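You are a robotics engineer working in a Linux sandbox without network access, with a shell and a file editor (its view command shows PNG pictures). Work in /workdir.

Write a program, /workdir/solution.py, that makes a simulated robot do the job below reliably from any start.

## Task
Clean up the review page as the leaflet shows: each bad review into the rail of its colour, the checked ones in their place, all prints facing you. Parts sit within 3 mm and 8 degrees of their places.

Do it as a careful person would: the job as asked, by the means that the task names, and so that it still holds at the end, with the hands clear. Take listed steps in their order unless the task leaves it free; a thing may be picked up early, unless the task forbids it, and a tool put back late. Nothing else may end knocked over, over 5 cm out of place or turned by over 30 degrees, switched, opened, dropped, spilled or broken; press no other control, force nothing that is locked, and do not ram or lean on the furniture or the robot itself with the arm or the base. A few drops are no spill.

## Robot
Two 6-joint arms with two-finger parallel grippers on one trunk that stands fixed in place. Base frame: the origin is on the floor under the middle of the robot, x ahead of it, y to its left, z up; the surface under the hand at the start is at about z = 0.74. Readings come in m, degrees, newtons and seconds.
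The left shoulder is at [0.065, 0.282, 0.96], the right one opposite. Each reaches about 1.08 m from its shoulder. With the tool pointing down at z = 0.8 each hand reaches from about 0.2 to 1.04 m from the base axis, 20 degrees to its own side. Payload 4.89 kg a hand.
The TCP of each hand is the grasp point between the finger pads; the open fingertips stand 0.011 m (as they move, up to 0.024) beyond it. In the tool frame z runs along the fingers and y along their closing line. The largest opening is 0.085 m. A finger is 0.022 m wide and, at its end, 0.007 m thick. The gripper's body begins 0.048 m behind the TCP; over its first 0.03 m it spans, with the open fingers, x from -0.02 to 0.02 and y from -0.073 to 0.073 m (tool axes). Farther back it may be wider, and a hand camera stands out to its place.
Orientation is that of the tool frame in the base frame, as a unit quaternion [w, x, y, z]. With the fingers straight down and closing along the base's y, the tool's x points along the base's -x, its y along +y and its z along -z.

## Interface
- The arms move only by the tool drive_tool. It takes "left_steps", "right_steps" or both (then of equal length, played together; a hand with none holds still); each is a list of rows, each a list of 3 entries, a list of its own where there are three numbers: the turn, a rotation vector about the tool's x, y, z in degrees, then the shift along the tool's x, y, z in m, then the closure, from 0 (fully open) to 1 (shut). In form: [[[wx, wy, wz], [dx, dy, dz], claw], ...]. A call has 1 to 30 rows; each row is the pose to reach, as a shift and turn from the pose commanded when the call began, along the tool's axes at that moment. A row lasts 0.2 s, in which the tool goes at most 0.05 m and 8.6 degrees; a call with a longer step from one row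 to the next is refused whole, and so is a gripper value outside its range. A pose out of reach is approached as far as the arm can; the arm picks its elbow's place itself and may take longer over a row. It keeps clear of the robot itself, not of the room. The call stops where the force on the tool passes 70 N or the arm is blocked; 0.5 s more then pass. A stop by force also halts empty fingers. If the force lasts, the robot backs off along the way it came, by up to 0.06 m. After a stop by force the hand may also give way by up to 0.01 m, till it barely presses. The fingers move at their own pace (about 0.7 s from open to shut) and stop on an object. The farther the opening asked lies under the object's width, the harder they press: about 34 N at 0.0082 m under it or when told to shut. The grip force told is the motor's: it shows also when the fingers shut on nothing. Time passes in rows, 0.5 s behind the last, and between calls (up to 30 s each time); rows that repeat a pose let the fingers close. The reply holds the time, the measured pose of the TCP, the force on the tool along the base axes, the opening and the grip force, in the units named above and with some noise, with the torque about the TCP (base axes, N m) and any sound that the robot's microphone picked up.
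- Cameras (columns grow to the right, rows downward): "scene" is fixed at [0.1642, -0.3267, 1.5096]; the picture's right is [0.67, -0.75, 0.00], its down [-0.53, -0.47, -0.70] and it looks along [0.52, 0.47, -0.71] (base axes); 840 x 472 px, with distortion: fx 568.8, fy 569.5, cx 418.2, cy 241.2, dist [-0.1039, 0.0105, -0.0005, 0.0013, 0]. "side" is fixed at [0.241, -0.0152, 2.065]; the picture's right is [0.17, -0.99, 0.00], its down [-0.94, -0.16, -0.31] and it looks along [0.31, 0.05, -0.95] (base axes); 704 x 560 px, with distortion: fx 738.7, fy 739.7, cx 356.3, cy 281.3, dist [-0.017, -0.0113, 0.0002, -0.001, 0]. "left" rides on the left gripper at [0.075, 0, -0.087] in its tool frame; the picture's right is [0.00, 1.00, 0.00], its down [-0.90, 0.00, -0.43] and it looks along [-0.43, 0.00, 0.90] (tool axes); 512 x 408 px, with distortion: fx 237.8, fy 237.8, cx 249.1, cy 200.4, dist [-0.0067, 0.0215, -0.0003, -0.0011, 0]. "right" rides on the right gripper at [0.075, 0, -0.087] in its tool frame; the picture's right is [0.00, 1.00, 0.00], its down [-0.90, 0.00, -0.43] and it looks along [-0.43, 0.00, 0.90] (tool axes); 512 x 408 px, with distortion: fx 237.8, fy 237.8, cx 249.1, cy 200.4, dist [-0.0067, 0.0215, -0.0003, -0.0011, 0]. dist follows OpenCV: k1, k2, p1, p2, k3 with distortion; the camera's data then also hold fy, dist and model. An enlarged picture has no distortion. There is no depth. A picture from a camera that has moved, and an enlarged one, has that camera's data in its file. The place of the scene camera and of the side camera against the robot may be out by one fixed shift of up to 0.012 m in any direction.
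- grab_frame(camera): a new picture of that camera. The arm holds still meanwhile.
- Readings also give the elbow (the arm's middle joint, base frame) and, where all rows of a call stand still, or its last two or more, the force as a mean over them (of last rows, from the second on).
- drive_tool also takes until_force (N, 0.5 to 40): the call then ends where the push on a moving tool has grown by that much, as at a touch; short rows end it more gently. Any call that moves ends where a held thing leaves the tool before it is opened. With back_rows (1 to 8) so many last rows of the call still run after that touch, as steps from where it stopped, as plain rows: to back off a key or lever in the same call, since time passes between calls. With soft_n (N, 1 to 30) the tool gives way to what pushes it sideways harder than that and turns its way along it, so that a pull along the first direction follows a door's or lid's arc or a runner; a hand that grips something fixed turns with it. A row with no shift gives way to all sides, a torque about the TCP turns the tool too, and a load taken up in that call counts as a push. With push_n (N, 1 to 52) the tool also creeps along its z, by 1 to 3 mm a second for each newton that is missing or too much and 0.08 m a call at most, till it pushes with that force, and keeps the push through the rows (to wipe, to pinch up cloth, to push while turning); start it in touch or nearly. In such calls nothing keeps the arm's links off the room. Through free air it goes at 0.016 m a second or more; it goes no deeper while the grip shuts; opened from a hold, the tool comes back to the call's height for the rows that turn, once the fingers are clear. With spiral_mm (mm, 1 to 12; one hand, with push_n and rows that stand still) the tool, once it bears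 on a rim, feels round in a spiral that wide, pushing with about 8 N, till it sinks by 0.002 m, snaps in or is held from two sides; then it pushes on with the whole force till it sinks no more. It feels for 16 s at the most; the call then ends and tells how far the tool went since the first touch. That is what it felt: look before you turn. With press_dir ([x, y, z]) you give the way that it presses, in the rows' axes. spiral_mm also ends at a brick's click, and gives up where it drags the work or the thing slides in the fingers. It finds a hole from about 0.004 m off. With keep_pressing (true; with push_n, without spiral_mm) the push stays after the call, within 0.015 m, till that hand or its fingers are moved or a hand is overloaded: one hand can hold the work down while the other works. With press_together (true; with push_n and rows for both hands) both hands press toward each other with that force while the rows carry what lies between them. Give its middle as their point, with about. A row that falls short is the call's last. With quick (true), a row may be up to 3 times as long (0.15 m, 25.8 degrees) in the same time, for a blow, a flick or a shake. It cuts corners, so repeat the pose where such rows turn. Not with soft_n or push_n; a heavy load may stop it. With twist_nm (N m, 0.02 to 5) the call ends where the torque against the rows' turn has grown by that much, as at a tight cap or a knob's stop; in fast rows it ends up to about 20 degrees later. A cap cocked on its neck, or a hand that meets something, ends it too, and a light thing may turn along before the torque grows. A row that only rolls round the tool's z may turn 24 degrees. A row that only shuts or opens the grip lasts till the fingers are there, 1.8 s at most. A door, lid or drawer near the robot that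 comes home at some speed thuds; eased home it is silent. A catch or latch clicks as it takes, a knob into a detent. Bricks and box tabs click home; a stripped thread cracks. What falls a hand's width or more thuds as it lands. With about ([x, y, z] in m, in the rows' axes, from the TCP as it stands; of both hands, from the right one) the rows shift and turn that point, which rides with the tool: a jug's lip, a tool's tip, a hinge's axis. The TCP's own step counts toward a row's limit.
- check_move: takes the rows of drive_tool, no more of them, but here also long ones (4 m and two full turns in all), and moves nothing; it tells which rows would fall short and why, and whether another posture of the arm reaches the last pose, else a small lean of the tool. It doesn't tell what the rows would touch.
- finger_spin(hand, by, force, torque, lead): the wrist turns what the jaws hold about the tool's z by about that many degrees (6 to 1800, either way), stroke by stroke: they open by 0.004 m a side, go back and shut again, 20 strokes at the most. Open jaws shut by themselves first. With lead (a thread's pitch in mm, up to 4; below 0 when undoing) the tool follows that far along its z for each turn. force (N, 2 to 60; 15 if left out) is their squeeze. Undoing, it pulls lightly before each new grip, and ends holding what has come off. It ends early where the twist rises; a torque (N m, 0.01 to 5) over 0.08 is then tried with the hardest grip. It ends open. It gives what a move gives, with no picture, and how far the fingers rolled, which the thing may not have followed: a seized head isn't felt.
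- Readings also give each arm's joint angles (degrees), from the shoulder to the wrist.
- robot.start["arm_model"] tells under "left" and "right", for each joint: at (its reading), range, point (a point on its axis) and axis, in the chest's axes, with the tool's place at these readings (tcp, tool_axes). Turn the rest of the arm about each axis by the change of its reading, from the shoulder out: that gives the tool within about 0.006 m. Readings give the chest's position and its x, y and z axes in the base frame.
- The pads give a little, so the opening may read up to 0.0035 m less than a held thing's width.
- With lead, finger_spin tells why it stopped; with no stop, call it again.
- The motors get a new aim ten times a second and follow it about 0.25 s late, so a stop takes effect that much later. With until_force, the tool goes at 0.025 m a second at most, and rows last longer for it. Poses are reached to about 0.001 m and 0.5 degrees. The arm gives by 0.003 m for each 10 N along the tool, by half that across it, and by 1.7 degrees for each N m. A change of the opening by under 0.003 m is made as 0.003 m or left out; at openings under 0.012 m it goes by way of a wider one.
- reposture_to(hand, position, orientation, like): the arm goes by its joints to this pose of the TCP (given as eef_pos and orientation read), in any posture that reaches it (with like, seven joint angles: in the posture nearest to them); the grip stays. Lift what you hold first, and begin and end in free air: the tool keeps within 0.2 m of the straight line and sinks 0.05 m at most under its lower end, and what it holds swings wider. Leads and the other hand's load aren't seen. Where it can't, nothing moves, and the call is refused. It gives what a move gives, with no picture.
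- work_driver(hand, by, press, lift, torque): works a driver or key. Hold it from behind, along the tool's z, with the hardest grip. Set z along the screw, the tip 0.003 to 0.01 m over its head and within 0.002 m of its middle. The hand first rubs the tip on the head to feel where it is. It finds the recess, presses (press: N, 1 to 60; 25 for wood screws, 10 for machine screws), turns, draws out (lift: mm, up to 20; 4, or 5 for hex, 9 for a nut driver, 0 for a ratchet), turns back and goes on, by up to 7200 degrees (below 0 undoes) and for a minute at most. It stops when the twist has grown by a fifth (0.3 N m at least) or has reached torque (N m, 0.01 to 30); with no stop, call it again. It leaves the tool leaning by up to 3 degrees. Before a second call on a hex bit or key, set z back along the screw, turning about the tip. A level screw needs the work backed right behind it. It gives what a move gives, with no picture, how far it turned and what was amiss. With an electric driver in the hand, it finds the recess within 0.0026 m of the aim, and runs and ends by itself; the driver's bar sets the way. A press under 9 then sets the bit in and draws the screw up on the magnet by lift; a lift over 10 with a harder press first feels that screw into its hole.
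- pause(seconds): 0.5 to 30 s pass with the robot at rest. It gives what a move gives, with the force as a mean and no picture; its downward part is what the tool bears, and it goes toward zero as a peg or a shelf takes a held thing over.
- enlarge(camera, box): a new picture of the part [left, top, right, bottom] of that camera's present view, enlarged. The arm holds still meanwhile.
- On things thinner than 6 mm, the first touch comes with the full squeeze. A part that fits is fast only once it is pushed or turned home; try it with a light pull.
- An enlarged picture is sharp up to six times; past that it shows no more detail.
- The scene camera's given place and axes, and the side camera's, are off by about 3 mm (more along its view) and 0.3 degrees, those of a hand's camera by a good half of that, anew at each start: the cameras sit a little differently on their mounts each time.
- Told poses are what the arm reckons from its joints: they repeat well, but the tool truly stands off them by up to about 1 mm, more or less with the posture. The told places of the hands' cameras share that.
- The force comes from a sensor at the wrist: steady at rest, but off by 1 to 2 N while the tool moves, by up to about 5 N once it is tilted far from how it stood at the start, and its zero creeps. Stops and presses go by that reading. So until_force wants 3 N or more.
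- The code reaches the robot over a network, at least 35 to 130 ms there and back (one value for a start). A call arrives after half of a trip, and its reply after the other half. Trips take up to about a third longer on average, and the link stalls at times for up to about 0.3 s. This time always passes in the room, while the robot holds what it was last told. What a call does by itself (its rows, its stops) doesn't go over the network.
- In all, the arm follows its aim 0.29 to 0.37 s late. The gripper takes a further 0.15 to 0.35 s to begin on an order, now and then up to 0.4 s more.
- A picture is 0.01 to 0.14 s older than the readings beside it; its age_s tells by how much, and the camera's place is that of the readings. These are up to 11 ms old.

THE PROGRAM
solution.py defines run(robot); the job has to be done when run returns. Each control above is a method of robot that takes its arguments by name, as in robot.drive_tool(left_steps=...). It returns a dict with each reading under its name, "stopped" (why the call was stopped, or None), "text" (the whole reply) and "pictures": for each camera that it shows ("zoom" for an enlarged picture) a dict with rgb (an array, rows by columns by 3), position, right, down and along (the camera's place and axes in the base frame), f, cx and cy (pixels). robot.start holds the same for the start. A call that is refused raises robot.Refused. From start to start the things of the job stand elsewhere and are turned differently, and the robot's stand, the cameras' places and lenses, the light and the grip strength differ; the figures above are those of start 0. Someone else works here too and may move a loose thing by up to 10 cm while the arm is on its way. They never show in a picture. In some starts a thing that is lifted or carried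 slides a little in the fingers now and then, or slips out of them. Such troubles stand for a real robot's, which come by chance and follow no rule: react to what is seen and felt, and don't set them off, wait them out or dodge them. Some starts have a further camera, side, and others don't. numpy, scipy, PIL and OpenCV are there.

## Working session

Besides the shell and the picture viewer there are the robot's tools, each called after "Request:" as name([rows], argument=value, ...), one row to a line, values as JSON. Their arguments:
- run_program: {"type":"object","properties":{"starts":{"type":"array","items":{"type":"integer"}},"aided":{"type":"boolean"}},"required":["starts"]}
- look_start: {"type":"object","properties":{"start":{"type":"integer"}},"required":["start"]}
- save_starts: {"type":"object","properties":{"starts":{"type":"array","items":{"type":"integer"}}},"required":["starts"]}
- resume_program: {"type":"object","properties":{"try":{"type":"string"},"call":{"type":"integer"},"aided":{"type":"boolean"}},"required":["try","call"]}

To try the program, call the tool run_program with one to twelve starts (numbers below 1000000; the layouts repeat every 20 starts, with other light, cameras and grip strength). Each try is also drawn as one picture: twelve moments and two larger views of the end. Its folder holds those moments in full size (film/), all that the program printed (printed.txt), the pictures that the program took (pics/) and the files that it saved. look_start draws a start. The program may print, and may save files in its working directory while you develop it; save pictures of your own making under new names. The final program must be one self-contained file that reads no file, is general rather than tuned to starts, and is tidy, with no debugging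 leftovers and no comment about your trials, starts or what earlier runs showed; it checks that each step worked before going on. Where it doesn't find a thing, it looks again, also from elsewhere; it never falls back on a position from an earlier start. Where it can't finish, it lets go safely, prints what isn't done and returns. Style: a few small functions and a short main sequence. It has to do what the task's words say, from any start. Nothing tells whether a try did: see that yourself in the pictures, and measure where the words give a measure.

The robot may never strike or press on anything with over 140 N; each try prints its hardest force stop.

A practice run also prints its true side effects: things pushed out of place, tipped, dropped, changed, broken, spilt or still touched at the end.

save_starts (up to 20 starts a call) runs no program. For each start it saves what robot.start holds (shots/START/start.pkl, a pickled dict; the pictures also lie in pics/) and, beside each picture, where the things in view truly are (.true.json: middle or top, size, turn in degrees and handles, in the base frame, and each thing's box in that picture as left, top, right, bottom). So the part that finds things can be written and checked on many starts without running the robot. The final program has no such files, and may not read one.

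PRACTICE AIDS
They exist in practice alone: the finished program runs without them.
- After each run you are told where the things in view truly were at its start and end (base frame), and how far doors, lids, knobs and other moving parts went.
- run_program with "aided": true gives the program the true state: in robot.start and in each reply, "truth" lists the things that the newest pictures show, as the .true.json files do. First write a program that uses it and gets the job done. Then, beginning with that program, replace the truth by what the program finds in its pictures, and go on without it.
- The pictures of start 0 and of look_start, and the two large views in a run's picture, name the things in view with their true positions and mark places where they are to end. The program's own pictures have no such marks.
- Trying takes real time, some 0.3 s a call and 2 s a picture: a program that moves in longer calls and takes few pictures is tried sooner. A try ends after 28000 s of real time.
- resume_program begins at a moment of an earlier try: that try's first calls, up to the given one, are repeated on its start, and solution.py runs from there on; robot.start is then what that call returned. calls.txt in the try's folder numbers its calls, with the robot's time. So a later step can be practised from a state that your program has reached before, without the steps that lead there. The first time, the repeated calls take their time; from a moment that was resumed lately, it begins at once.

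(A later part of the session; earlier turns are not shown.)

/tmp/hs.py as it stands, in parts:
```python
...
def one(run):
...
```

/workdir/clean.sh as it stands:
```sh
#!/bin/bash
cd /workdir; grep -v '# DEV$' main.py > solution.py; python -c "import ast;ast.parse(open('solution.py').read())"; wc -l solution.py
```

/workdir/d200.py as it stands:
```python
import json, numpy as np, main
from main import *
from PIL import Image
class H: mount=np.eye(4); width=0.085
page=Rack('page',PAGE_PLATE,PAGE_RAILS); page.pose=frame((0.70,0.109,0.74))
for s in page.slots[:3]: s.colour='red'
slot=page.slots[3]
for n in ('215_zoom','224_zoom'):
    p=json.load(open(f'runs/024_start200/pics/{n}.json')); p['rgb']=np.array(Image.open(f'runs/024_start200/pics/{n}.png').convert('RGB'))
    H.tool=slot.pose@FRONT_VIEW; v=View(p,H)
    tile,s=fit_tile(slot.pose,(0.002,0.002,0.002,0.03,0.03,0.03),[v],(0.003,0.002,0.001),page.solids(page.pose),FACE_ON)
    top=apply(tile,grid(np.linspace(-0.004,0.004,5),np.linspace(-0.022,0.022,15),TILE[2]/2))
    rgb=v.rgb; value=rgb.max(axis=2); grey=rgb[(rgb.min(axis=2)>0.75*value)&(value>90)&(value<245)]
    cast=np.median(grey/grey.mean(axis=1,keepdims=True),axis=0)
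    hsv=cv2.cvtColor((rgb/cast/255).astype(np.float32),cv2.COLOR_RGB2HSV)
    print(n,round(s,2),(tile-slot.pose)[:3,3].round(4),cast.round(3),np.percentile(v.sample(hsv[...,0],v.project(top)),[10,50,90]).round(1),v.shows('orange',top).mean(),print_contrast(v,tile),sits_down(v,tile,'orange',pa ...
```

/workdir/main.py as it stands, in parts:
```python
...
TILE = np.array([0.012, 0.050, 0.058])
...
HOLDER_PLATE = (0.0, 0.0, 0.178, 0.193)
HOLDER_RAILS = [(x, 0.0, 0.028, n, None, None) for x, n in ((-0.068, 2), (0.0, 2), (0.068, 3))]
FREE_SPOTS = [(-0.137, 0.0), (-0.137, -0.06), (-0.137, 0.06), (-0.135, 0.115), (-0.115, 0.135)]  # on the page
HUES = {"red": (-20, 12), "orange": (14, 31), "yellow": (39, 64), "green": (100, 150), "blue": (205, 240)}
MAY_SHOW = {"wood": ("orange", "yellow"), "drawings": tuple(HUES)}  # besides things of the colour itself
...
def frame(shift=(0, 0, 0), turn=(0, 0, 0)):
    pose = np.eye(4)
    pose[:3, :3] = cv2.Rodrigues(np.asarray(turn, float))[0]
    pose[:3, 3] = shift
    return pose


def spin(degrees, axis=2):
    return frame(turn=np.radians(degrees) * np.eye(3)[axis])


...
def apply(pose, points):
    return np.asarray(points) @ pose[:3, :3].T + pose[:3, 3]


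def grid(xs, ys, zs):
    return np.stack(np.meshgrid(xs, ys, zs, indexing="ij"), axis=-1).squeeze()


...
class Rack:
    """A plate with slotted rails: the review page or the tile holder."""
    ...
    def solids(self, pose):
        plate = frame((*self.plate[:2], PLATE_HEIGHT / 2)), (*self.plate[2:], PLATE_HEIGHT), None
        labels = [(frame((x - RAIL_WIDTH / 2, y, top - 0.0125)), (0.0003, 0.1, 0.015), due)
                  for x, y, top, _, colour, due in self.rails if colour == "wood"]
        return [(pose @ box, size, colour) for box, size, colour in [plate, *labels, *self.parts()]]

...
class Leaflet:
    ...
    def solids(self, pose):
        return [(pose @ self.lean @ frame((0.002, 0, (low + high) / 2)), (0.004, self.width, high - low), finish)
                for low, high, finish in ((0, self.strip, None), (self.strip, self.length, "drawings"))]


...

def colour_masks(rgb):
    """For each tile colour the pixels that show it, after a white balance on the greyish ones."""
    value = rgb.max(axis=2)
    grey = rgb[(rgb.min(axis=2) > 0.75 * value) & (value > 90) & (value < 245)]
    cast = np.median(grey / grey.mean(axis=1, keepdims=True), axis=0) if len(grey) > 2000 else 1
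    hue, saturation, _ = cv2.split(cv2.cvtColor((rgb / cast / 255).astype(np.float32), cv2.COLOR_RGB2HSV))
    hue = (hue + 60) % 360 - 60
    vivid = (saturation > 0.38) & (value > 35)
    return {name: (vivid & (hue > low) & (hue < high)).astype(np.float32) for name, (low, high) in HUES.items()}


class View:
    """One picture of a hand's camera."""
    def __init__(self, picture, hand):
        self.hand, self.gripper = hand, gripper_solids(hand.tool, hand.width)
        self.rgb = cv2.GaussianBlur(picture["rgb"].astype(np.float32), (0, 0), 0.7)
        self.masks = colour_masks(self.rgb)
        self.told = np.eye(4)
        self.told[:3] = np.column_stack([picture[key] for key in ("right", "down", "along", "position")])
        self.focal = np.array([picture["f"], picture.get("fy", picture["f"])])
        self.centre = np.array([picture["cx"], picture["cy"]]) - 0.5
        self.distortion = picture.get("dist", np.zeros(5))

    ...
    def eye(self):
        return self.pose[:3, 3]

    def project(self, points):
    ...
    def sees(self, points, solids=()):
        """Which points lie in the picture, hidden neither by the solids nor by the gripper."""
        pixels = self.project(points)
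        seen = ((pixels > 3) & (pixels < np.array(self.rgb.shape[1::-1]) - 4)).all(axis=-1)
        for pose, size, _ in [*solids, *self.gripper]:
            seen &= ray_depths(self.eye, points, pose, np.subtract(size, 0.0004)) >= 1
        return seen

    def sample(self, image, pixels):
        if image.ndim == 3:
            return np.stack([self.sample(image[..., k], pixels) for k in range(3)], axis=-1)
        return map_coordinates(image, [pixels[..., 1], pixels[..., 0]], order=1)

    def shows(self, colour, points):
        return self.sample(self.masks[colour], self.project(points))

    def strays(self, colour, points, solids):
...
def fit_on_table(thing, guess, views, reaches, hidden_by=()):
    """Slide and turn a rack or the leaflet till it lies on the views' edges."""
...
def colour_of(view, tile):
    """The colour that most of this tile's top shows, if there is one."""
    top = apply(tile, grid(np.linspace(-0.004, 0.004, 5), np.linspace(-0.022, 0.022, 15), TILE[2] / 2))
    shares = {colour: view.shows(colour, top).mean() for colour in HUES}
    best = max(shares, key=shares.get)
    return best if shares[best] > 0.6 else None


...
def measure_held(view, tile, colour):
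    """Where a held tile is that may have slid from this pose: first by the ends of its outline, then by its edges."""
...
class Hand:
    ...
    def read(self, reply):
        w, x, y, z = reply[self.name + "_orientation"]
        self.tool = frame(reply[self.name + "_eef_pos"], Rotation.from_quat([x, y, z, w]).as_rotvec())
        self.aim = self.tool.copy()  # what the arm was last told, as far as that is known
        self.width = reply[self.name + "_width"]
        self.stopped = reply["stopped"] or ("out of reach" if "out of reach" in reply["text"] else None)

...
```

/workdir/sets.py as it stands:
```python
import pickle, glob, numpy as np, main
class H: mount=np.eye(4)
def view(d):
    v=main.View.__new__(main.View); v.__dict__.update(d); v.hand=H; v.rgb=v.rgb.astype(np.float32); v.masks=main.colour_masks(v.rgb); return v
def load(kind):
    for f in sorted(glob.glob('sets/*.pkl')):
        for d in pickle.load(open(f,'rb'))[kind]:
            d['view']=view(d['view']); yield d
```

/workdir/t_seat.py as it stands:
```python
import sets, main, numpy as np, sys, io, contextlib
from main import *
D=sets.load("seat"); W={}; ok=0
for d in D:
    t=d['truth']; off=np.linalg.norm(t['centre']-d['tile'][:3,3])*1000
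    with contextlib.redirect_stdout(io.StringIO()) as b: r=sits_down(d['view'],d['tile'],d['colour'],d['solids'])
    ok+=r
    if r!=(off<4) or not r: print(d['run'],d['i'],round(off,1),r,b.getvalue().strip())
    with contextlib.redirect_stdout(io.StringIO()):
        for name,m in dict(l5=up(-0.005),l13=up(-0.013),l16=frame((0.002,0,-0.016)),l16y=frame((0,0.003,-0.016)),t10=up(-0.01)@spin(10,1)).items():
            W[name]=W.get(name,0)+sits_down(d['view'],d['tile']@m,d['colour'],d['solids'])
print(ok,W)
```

Request:
save_starts(starts=[540,541,542,543,544,545,546,547,548,549,550,551,552,553,554,555,556,557,558,559])

```text
shots/540: start.pkl, pics/000_scene.true.json, pics/000_right.true.json, pics/000_left.true.json, pics/000_side.true.json
shots/541: start.pkl, pics/000_scene.true.json, pics/000_right.true.json, pics/000_left.true.json, pics/000_side.true.json
shots/542: start.pkl, pics/000_scene.true.json, pics/000_right.true.json, pics/000_left.true.json, pics/000_side.true.json
shots/543: start.pkl, pics/000_scene.true.json, pics/000_right.true.json, pics/000_left.true.json, pics/000_side.true.json
shots/544: start.pkl, pics/000_scene.true.json, pics/000_right.true.json, pics/000_left.true.json, pics/000_side.true.json
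shots/545: start.pkl, pics/000_scene.true.json, pics/000_right.true.json, pics/000_left.true.json, pics/000_side.true.json
shots/546: start.pkl, pics/000_scene.true.json, pics/000_right.true.json, pics/000_left.true.json, pics/000_side.true.json
shots/547: start.pkl, pics/000_scene.true.json, pics/000_right.true.json, pics/000_left.true.json, pics/000_side.true.json
shots/548: start.pkl, pics/000_scene.true.json, pics/000_right.true.json, pics/000_left.true.json, pics/000_side.true.json
shots/549: start.pkl, pics/000_scene.true.json, pics/000_right.true.json, pics/000_left.true.json, pics/000_side.true.json
shots/550: start.pkl, pics/000_scene.true.json, pics/000_right.true.json, pics/000_left.true.json, pics/000_side.true.json
shots/551: start.pkl, pics/000_scene.true.json, pics/000_right.true.json, pics/000_left.true.json, pics/000_side.true.json
shots/552: start.pkl, pics/000_scene.true.json, pics/000_right.true.json, pics/000_left.true.json, pics/000_side.true.json
shots/553: start.pkl, pics/000_scene.true.json, pics/000_right.true.json, pics/000_left.true.json, pics/000_side.true.json
shots/554: start.pkl, pics/000_scene.true.json, pics/000_right.true.json, pics/000_left.true.json, pics/000_side.true.json
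shots/555: start.pkl, pics/000_scene.true.json, pics/000_right.true.json, pics/000_left.true.json, pics/000_side.true.json
shots/556: start.pkl, pics/000_scene.true.json, pics/000_right.true.json, pics/000_left.true.json, pics/000_side.true.json
shots/557: start.pkl, pics/000_scene.true.json, pics/000_right.true.json, pics/000_left.true.json, pics/000_side.true.json
shots/558: start.pkl, pics/000_scene.true.json, pics/000_right.true.json, pics/000_left.true.json, pics/000_side.true.json
shots/559: start.pkl, pics/000_scene.true.json, pics/000_right.true.json, pics/000_left.true.json, pics/000_side.true.json
```

```bash
cd /workdir && cat > t_hues2.py <<'EOF'
import pickle, json, glob, numpy as np, cv2, collections, main
from main import *
from scipy.ndimage import label
class H: mount=np.eye(4); width=0.085
NAME={'spam':'red','fake':'orange','comp':'blue','five':'green','four':'yellow'}
R=collections.defaultdict(list); casts=[]
for d in sorted(glob.glob('shots/*')):
    S=pickle.load(open(d+'/start.pkl','rb'))
    T={}
    for f in glob.glob(d+'/pics/*.true.json'):
        J=json.load(open(f)); J=J if isinstance(J,list) else J.get('things',J)
        for t in J:
            if t['name'].endswith(' tile'): T[tuple(np.round(t['centre'],2))]=t
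    tiles=[(frame(t['centre'])@spin(t['yaw']+90),NAME[t['name'][:4]]) for t in T.values()]
    for cam in ('left','right'):
        w,x,y,z=S[cam+'_orientation']; H.tool=frame(S[cam+'_eef_pos'],Rotation.from_quat([x,y,z,w]).as_rotvec())
        v=View(S['pictures'][cam],H); rgb=v.rgb; value=rgb.max(axis=2); grey=rgb[(rgb.min(axis=2)>0.75*value)&(value>90)&(value<245)]
        cast=np.median(grey/grey.mean(axis=1,keepdims=True),axis=0) if len(grey)>2000 else np.ones(3); casts.append(cast)
        hsv=cv2.cvtColor((rgb/cast/255).astype(np.float32),cv2.COLOR_RGB2HSV); hsv[...,0]=(hsv[...,0]+60)%360-60
        for p,c in tiles:
            top=apply(p,grid(np.linspace(-0.002,0.002,3),np.linspace(-0.015,0.015,9),TILE[2]/2))
            if not v.sees(top).all() or np.linalg.norm(p[:3,3]-v.eye)>0.5: continue
            R[c].append([np.median(v.sample(hsv[...,k],v.project(top))) for k in (0,1,2)]+[int(d[6:]),cam=='left',colour_of(v,p)==c])
for c,r in R.items():
    r=np.array(r); print(c,len(r),HUES[c],'hue',np.percentile(r[:,0],[0,1,5,50,95,99,100]).round(1),'sat',np.percentile(r[:,1],[0,1,5,50]).round(2),'ok',r[:,5].mean().round(3))
    for q in r[(r[:,0]>HUES[c][1]-1)|(r[:,0]<HUES[c][0]+1)|(r[:,1]<0.42)][:8]: print('    ',q.round(2))
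print(np.percentile(casts,[0,50,100],axis=0).round(2))
EOF
python t_hues2.py
```

```text
orange 182 (14, 31) hue [16.9 17.4 19.  21.9 26.  27.5 29.6] sat [0.45 0.48 0.52 0.65] ok 1.0
red 275 (-20, 12) hue [0.9 1.5 2.  3.2 5.1 5.5 6.2] sat [0.56 0.62 0.64 0.74] ok 1.0
blue 204 (205, 240) hue [213.4 217.9 218.3 220.1 221.4 222.2 222.3] sat [0.58 0.6  0.63 0.71] ok 1.0
green 309 (100, 150) hue [122.1 123.2 124.7 127.9 131.5 132.4 132.7] sat [0.36 0.39 0.44 0.57] ok 0.987
     [129.9    0.37   0.78  16.     0.     0.  ]
     [129.29   0.39   0.79  19.     0.     1.  ]
     [1.2795e+02 3.9000e-01 8.0000e-01 5.1100e+02 0.0000e+00 0.0000e+00]
     [1.3028e+02 3.9000e-01 9.2000e-01 5.1200e+02 0.0000e+00 0.0000e+00]
     [1.2685e+02 4.2000e-01 7.8000e-01 5.1400e+02 0.0000e+00 1.0000e+00]
     [1.29e+02 3.60e-01 7.60e-01 5.16e+02 0.00e+00 0.00e+00]
     [1.2932e+02 3.8000e-01 8.5000e-01 5.2500e+02 0.0000e+00 1.0000e+00]
     [1.2452e+02 4.0000e-01 8.7000e-01 5.3400e+02 0.0000e+00 1.0000e+00]
yellow 235 (39, 64) hue [43.2 43.4 44.2 46.2 53.1 58.  58.7] sat [0.31 0.37 0.41 0.6 ] ok 0.979
     [44.43  0.42  0.89 11.    0.    1.  ]
     [45.08  0.4   0.9  11.    0.    1.  ]
     [44.07  0.41  0.88 19.    0.    1.  ]
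     [4.785e+01 3.500e-01 9.700e-01 5.120e+02 0.000e+00 0.000e+00]
     [4.531e+01 3.800e-01 9.700e-01 5.120e+02 0.000e+00 0.000e+00]
     [4.315e+01 3.700e-01 8.100e-01 5.160e+02 0.000e+00 0.000e+00]
     [4.365e+01 4.200e-01 9.700e-01 5.250e+02 0.000e+00 1.000e+00]
     [4.639e+01 4.100e-01 1.000e+00 5.310e+02 0.000e+00 1.000e+00]
[[0.93 0.98 0.91]
 [1.01 1.01 0.97]
 [1.1  1.03 1.06]]
```

```bash
cd /workdir && cp main.py main_v6.py && python - <<'EOF'
s=open('main.py').read()
def rep(a,b):
    global s
    assert s.count(a)==1,(s.count(a),a)
    s=s.replace(a,b)
rep('"orange": (14, 31), "yellow": (39, 64)','"orange": (14, 39), "yellow": (39, 66)')
rep('''def colour_masks(rgb):
    """For each tile colour the pixels that show it, after a white balance on the greyish ones."""''',
'''def tints(rgb):
    """The pixels' hue and saturation, after a white balance on the greyish ones; black and wood count as grey."""''')
rep('''    hue = (hue + 60) % 360 - 60
    vivid = (saturation > 0.38) & (value > 35)
    return {name: (vivid & (hue > low) & (hue < high)).astype(np.float32) for name, (low, high) in HUES.items()}
''','''    wood = (hue > 31) & (hue < 39) & (saturation < 0.6)
    return (hue + 60) % 360 - 60, saturation * (value > 35) * ~wood
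''')
rep('''        self.masks = colour_masks(self.rgb)
''','''        self.hue, self.saturation = tints(self.rgb)
''')
rep('''    def shows(self, colour, points):
        return self.sample(self.masks[colour], self.project(points))
''','''    def shows(self, colour, points, saturation=0.38):
        low, high = HUES[colour]
        mask = (self.hue > low) & (self.hue < high) & (self.saturation > saturation)
        return self.sample(mask.astype(np.float32), self.project(points))
''')
rep('''    """The colour that most of this tile's top shows, if there is one."""''','''    """The colour that most of this tile's top shows, even if paled by glare, if there is one."""''')
rep('''view.shows(colour, top).mean() for colour in HUES}''','''view.shows(colour, top, saturation=0.28).mean() for colour in HUES}''')
open('main.py','w').write(s)
t=open('sets.py').read().replace('v.masks=main.colour_masks(v.rgb)','v.hue,v.saturation=main.tints(v.rgb)'); open('sets.py','w').write(t)
EOF
python d200.py | grep zoom; python t_hues2.py | grep -v "^  "; cat t_held2.py; cat t_holder.py
```

```text
215_zoom 1.0 [ 0.0007  0.0013 -0.0013] [1.055 0.983 0.965] [31.4 32.  32.3] 1.0 0.83943456 True
224_zoom 1.0 [ 0.001   0.0017 -0.0013] [1.048 0.985 0.967] [28.3 28.9 29.5] 1.0 0.8856676 True
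orange 182 (14, 39) hue [16.9 17.4 19.  21.9 26.  27.5 29.6] sat [0.45 0.48 0.52 0.65] ok 1.0
red 275 (-20, 12) hue [0.9 1.5 2.  3.2 5.1 5.5 6.2] sat [0.56 0.62 0.64 0.74] ok 1.0
blue 204 (205, 240) hue [213.4 217.9 218.3 220.1 221.4 222.2 222.3] sat [0.58 0.6  0.63 0.71] ok 1.0
green 309 (100, 150) hue [122.1 123.2 124.7 127.9 131.5 132.4 132.7] sat [0.36 0.39 0.44 0.57] ok 1.0
yellow 235 (39, 66) hue [43.2 43.4 44.2 46.2 53.1 58.  58.7] sat [0.31 0.37 0.41 0.6 ] ok 1.0
[[0.93 0.98 0.91]
 [1.01 1.01 0.97]
 [1.1  1.03 1.06]]
import sets, main, numpy as np, sys, io, contextlib, time
from main import *
D=list(sets.load('held')); t0=time.time(); E=[]
for d in D:
    with contextlib.redirect_stdout(io.StringIO()) as b: p=measure_held(d['view'],d['tile'],d['colour'])
    e=(p[:3,3]-d['truth']['centre'])*1000; ch=np.linalg.norm((p-d['got'])[:3,3])*1000
    if ch>0.3 or abs(e).max()>2.8 or b.getvalue().count('held')>1: print(d['run'],d['i'],e.round(1),round(ch,1),d['truth']['tilt'],'\n'+b.getvalue())
print(len(D),(time.time()-t0)/len(D))
import sets, main, numpy as np, sys, io, contextlib, time
from main import *
D=list(sets.load('holder'))[::2]; W={}
for d in D:
    rack=Rack("holder",HOLDER_PLATE,HOLDER_RAILS)
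    for s,c in zip(rack.slots,d['colours']): s.colour=c
    base=fit_on_table(rack,d['pose'],[d['view']],(0.004,0.002,0.001))[1]
    W.setdefault(0,[]).append((base,0))
    for dy in (6,-8,12,-20,30,-40,50,-62,70,-90):
        p,s=fit_on_table(rack,d['pose']@frame((0,dy/1000,0)),[d['view']],(0.004,0.002,0.001))
        W.setdefault(dy,[]).append((s,np.linalg.norm((p-d['pose'])[:3,3])*1000))
for k,v in W.items():
    v=np.array(v); w=v[v[:,1]>3,0] if k else v[:,0]; print(k,len(w),np.percentile(w,[0,5,25,50,75,95,100]).round(2) if len(w) else '')
```

```bash
cd /workdir && cat > t_held3.py <<'EOF'
import sets, main, numpy as np, io, contextlib
from main import *
n=0; worst=0
for d in sets.load('held'):
    with contextlib.redirect_stdout(io.StringIO()) as b: p=measure_held(d['view'],d['tile'],d['colour'])
    ch=np.linalg.norm((p-d['got'])[:3,3])*1000; n+=1; worst=max(worst,ch)
    if ch>0.3: print(d['run'],d['i'],d['colour'],round(ch,1),((p[:3,3]-d['truth']['centre'])*1000).round(1),((d['got'][:3,3]-d['truth']['centre'])*1000).round(1))
print(n,'held views, largest change',round(worst,2))
bad=0;n=0
for d in sets.load('holder'):
    rack=Rack("holder",HOLDER_PLATE,HOLDER_RAILS); rack.pose=d['pose']
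    for s,c in zip(rack.slots,d['colours']):
        top=apply(s.pose,[(0,0,TILE[2]/2)])
        if c in HUES and d['view'].sees(top).all() and np.linalg.norm(top-d['view'].eye)<0.17:
            n+=1; bad+=colour_of(d['view'],s.pose)!=c
print('holder tops',n,'wrong',bad)
EOF
(timeout 570 python t_held3.py > /tmp/h.out 2>&1 & timeout 570 python t_seat.py > /tmp/t_seat.out 2>&1; wait); cat /tmp/h.out /tmp/t_seat.out
```

```text
runs/015_start107 92 red 0.5 [-1.1 -0.5  0.2] [-1.1 -0.4 -0.3]
runs/015_start116 188 red 3.0 [ 4.2  5.5 -1.7] [ 4.   2.6 -0.9]
runs/016_start101 443 green 29.8 [ 0.6 -1.4  0.3] [  0.    7.1 -28.3]
runs/016_start101 728 yellow 0.3 [ 0.7 -1.5 -0. ] [ 0.7 -1.4 -0.4]
runs/016_start122 1015 yellow 4.2 [  0.1   2.9 -19.7] [  0.2  -0.9 -17.8]
runs/016_start122 1022 yellow 26.1 [  0.2   0.  -27.6] [ 0.2  0.7 -1.6]
runs/016_start122 1029 yellow 14.6 [  1.1  -9.  -24.4] [  0.3  -1.3 -36.7]
runs/016_start126 454 green 0.4 [-0.8 -0.2  0.3] [-0.8  0.2  0.1]
runs/019_start113 389 green 0.6 [ 1.1  0.7 -0.2] [1.1 0.6 0.3]
runs/020_start108 162 orange 0.3 [ 0.2 -1.1 -0. ] [ 0.2 -0.8 -0. ]
runs/020_start111 160 red 0.3 [-0.3 -0.6 -0.3] [-0.3 -0.4 -0.5]
355 held views, largest change 29.84
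holder tops 386 wrong 52
runs/016_start101 453 8.9 False misfit [-0.   0.1 -2.3] [ 0.2 -0.4 -0.6] [0.64 0.54 0.46 0.56]
runs/019_start109 353 114.9 False misfit [-0.  -0.4  3.1] [ 0.5 -0.5 -0.7] [0.21 0.46 0.19 0.22]
runs/019_start120 420 122.3 False misfit [-0.  -0.1 -0.9] [-0.1 -0.1  0.1] [0.33 0.31 0.27 0.14]
runs/020_start106 201 62.1 False misfit [-0.  -0.  15.5] [0.  0.7 0.2] [0.21 0.21 0.46 0.47]
runs/020_start111 449 62.3 False misfit [-0. -0. -1.] [-0.   0.2  0. ] [0.58 0.42 0.46 0.39]
301 {'l5': np.int64(0), 'l13': np.int64(0), 'l16': np.int64(3), 'l16y': np.int64(1), 't10': np.int64(4)}
```

```bash
cd /workdir && cat > t_ab.py <<'EOF'
import sets, main, main_v6 as old, numpy as np, io, contextlib, sys, collections
from main import *
def oldview(v):
    o=old.View.__new__(old.View); o.__dict__.update(v.__dict__); o.masks=old.colour_masks(v.rgb); return o
if sys.argv[1]=='held':
    n=0; worst=0
    for d in sets.load('held'):
        with contextlib.redirect_stdout(io.StringIO()): p=measure_held(d['view'],d['tile'],d['colour']); q=old.measure_held(oldview(d['view']),d['tile'],d['colour'])
        ch=np.linalg.norm((p-q)[:3,3])*1000; n+=1; worst=max(worst,ch)
        if ch>0.2: print(d['run'],d['i'],d['colour'],round(ch,1))
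    print(n,'held views, largest change',round(worst,2))
else:
    C=collections.Counter()
    for d in sets.load('holder'):
        rack=Rack("holder",HOLDER_PLATE,HOLDER_RAILS); rack.pose=d['pose']; o=oldview(d['view'])
        for s,c in zip(rack.slots,d['colours']): s.colour=c
        if fit_on_table(rack,d['pose'],[d['view']],(0.002,0.001))[1]<0.7: continue
        for s,c in zip(rack.slots,d['colours']):
            top=apply(s.pose,grid(0,(-0.02,0,0.02),TILE[2]/2+0.0005))
            if c!='unread' and d['view'].sees(top,rack.solids(rack.pose)).all() and np.linalg.norm(top[1]-d['view'].eye)<0.17:
                C[c,old.colour_of(o,s.pose),colour_of(d['view'],s.pose)]+=1
    for k,v in sorted(C.items(),key=str): print('true, old, new',k,v)
EOF
(timeout 570 python t_ab.py held > /tmp/h.out 2>&1 & timeout 570 python t_ab.py holder > /tmp/h2.out 2>&1; wait); cat /tmp/h.out /tmp/h2.out
```

```text
355 held views, largest change 0
true, old, new ('green', 'green', 'green') 125
true, old, new ('yellow', 'yellow', 'yellow') 167
true, old, new (None, None, None) 104
```

```bash
cd /workdir && ./clean.sh && python lint.py; awk 'length>120' solution.py; grep -c "DEV\|pickle\|truth" solution.py; md5sum solution.py
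```

```text
1119 solution.py
unused global run
unused fn run
0
9fd4933fc360b93d25e6cfb0a5e399f4  solution.py
```

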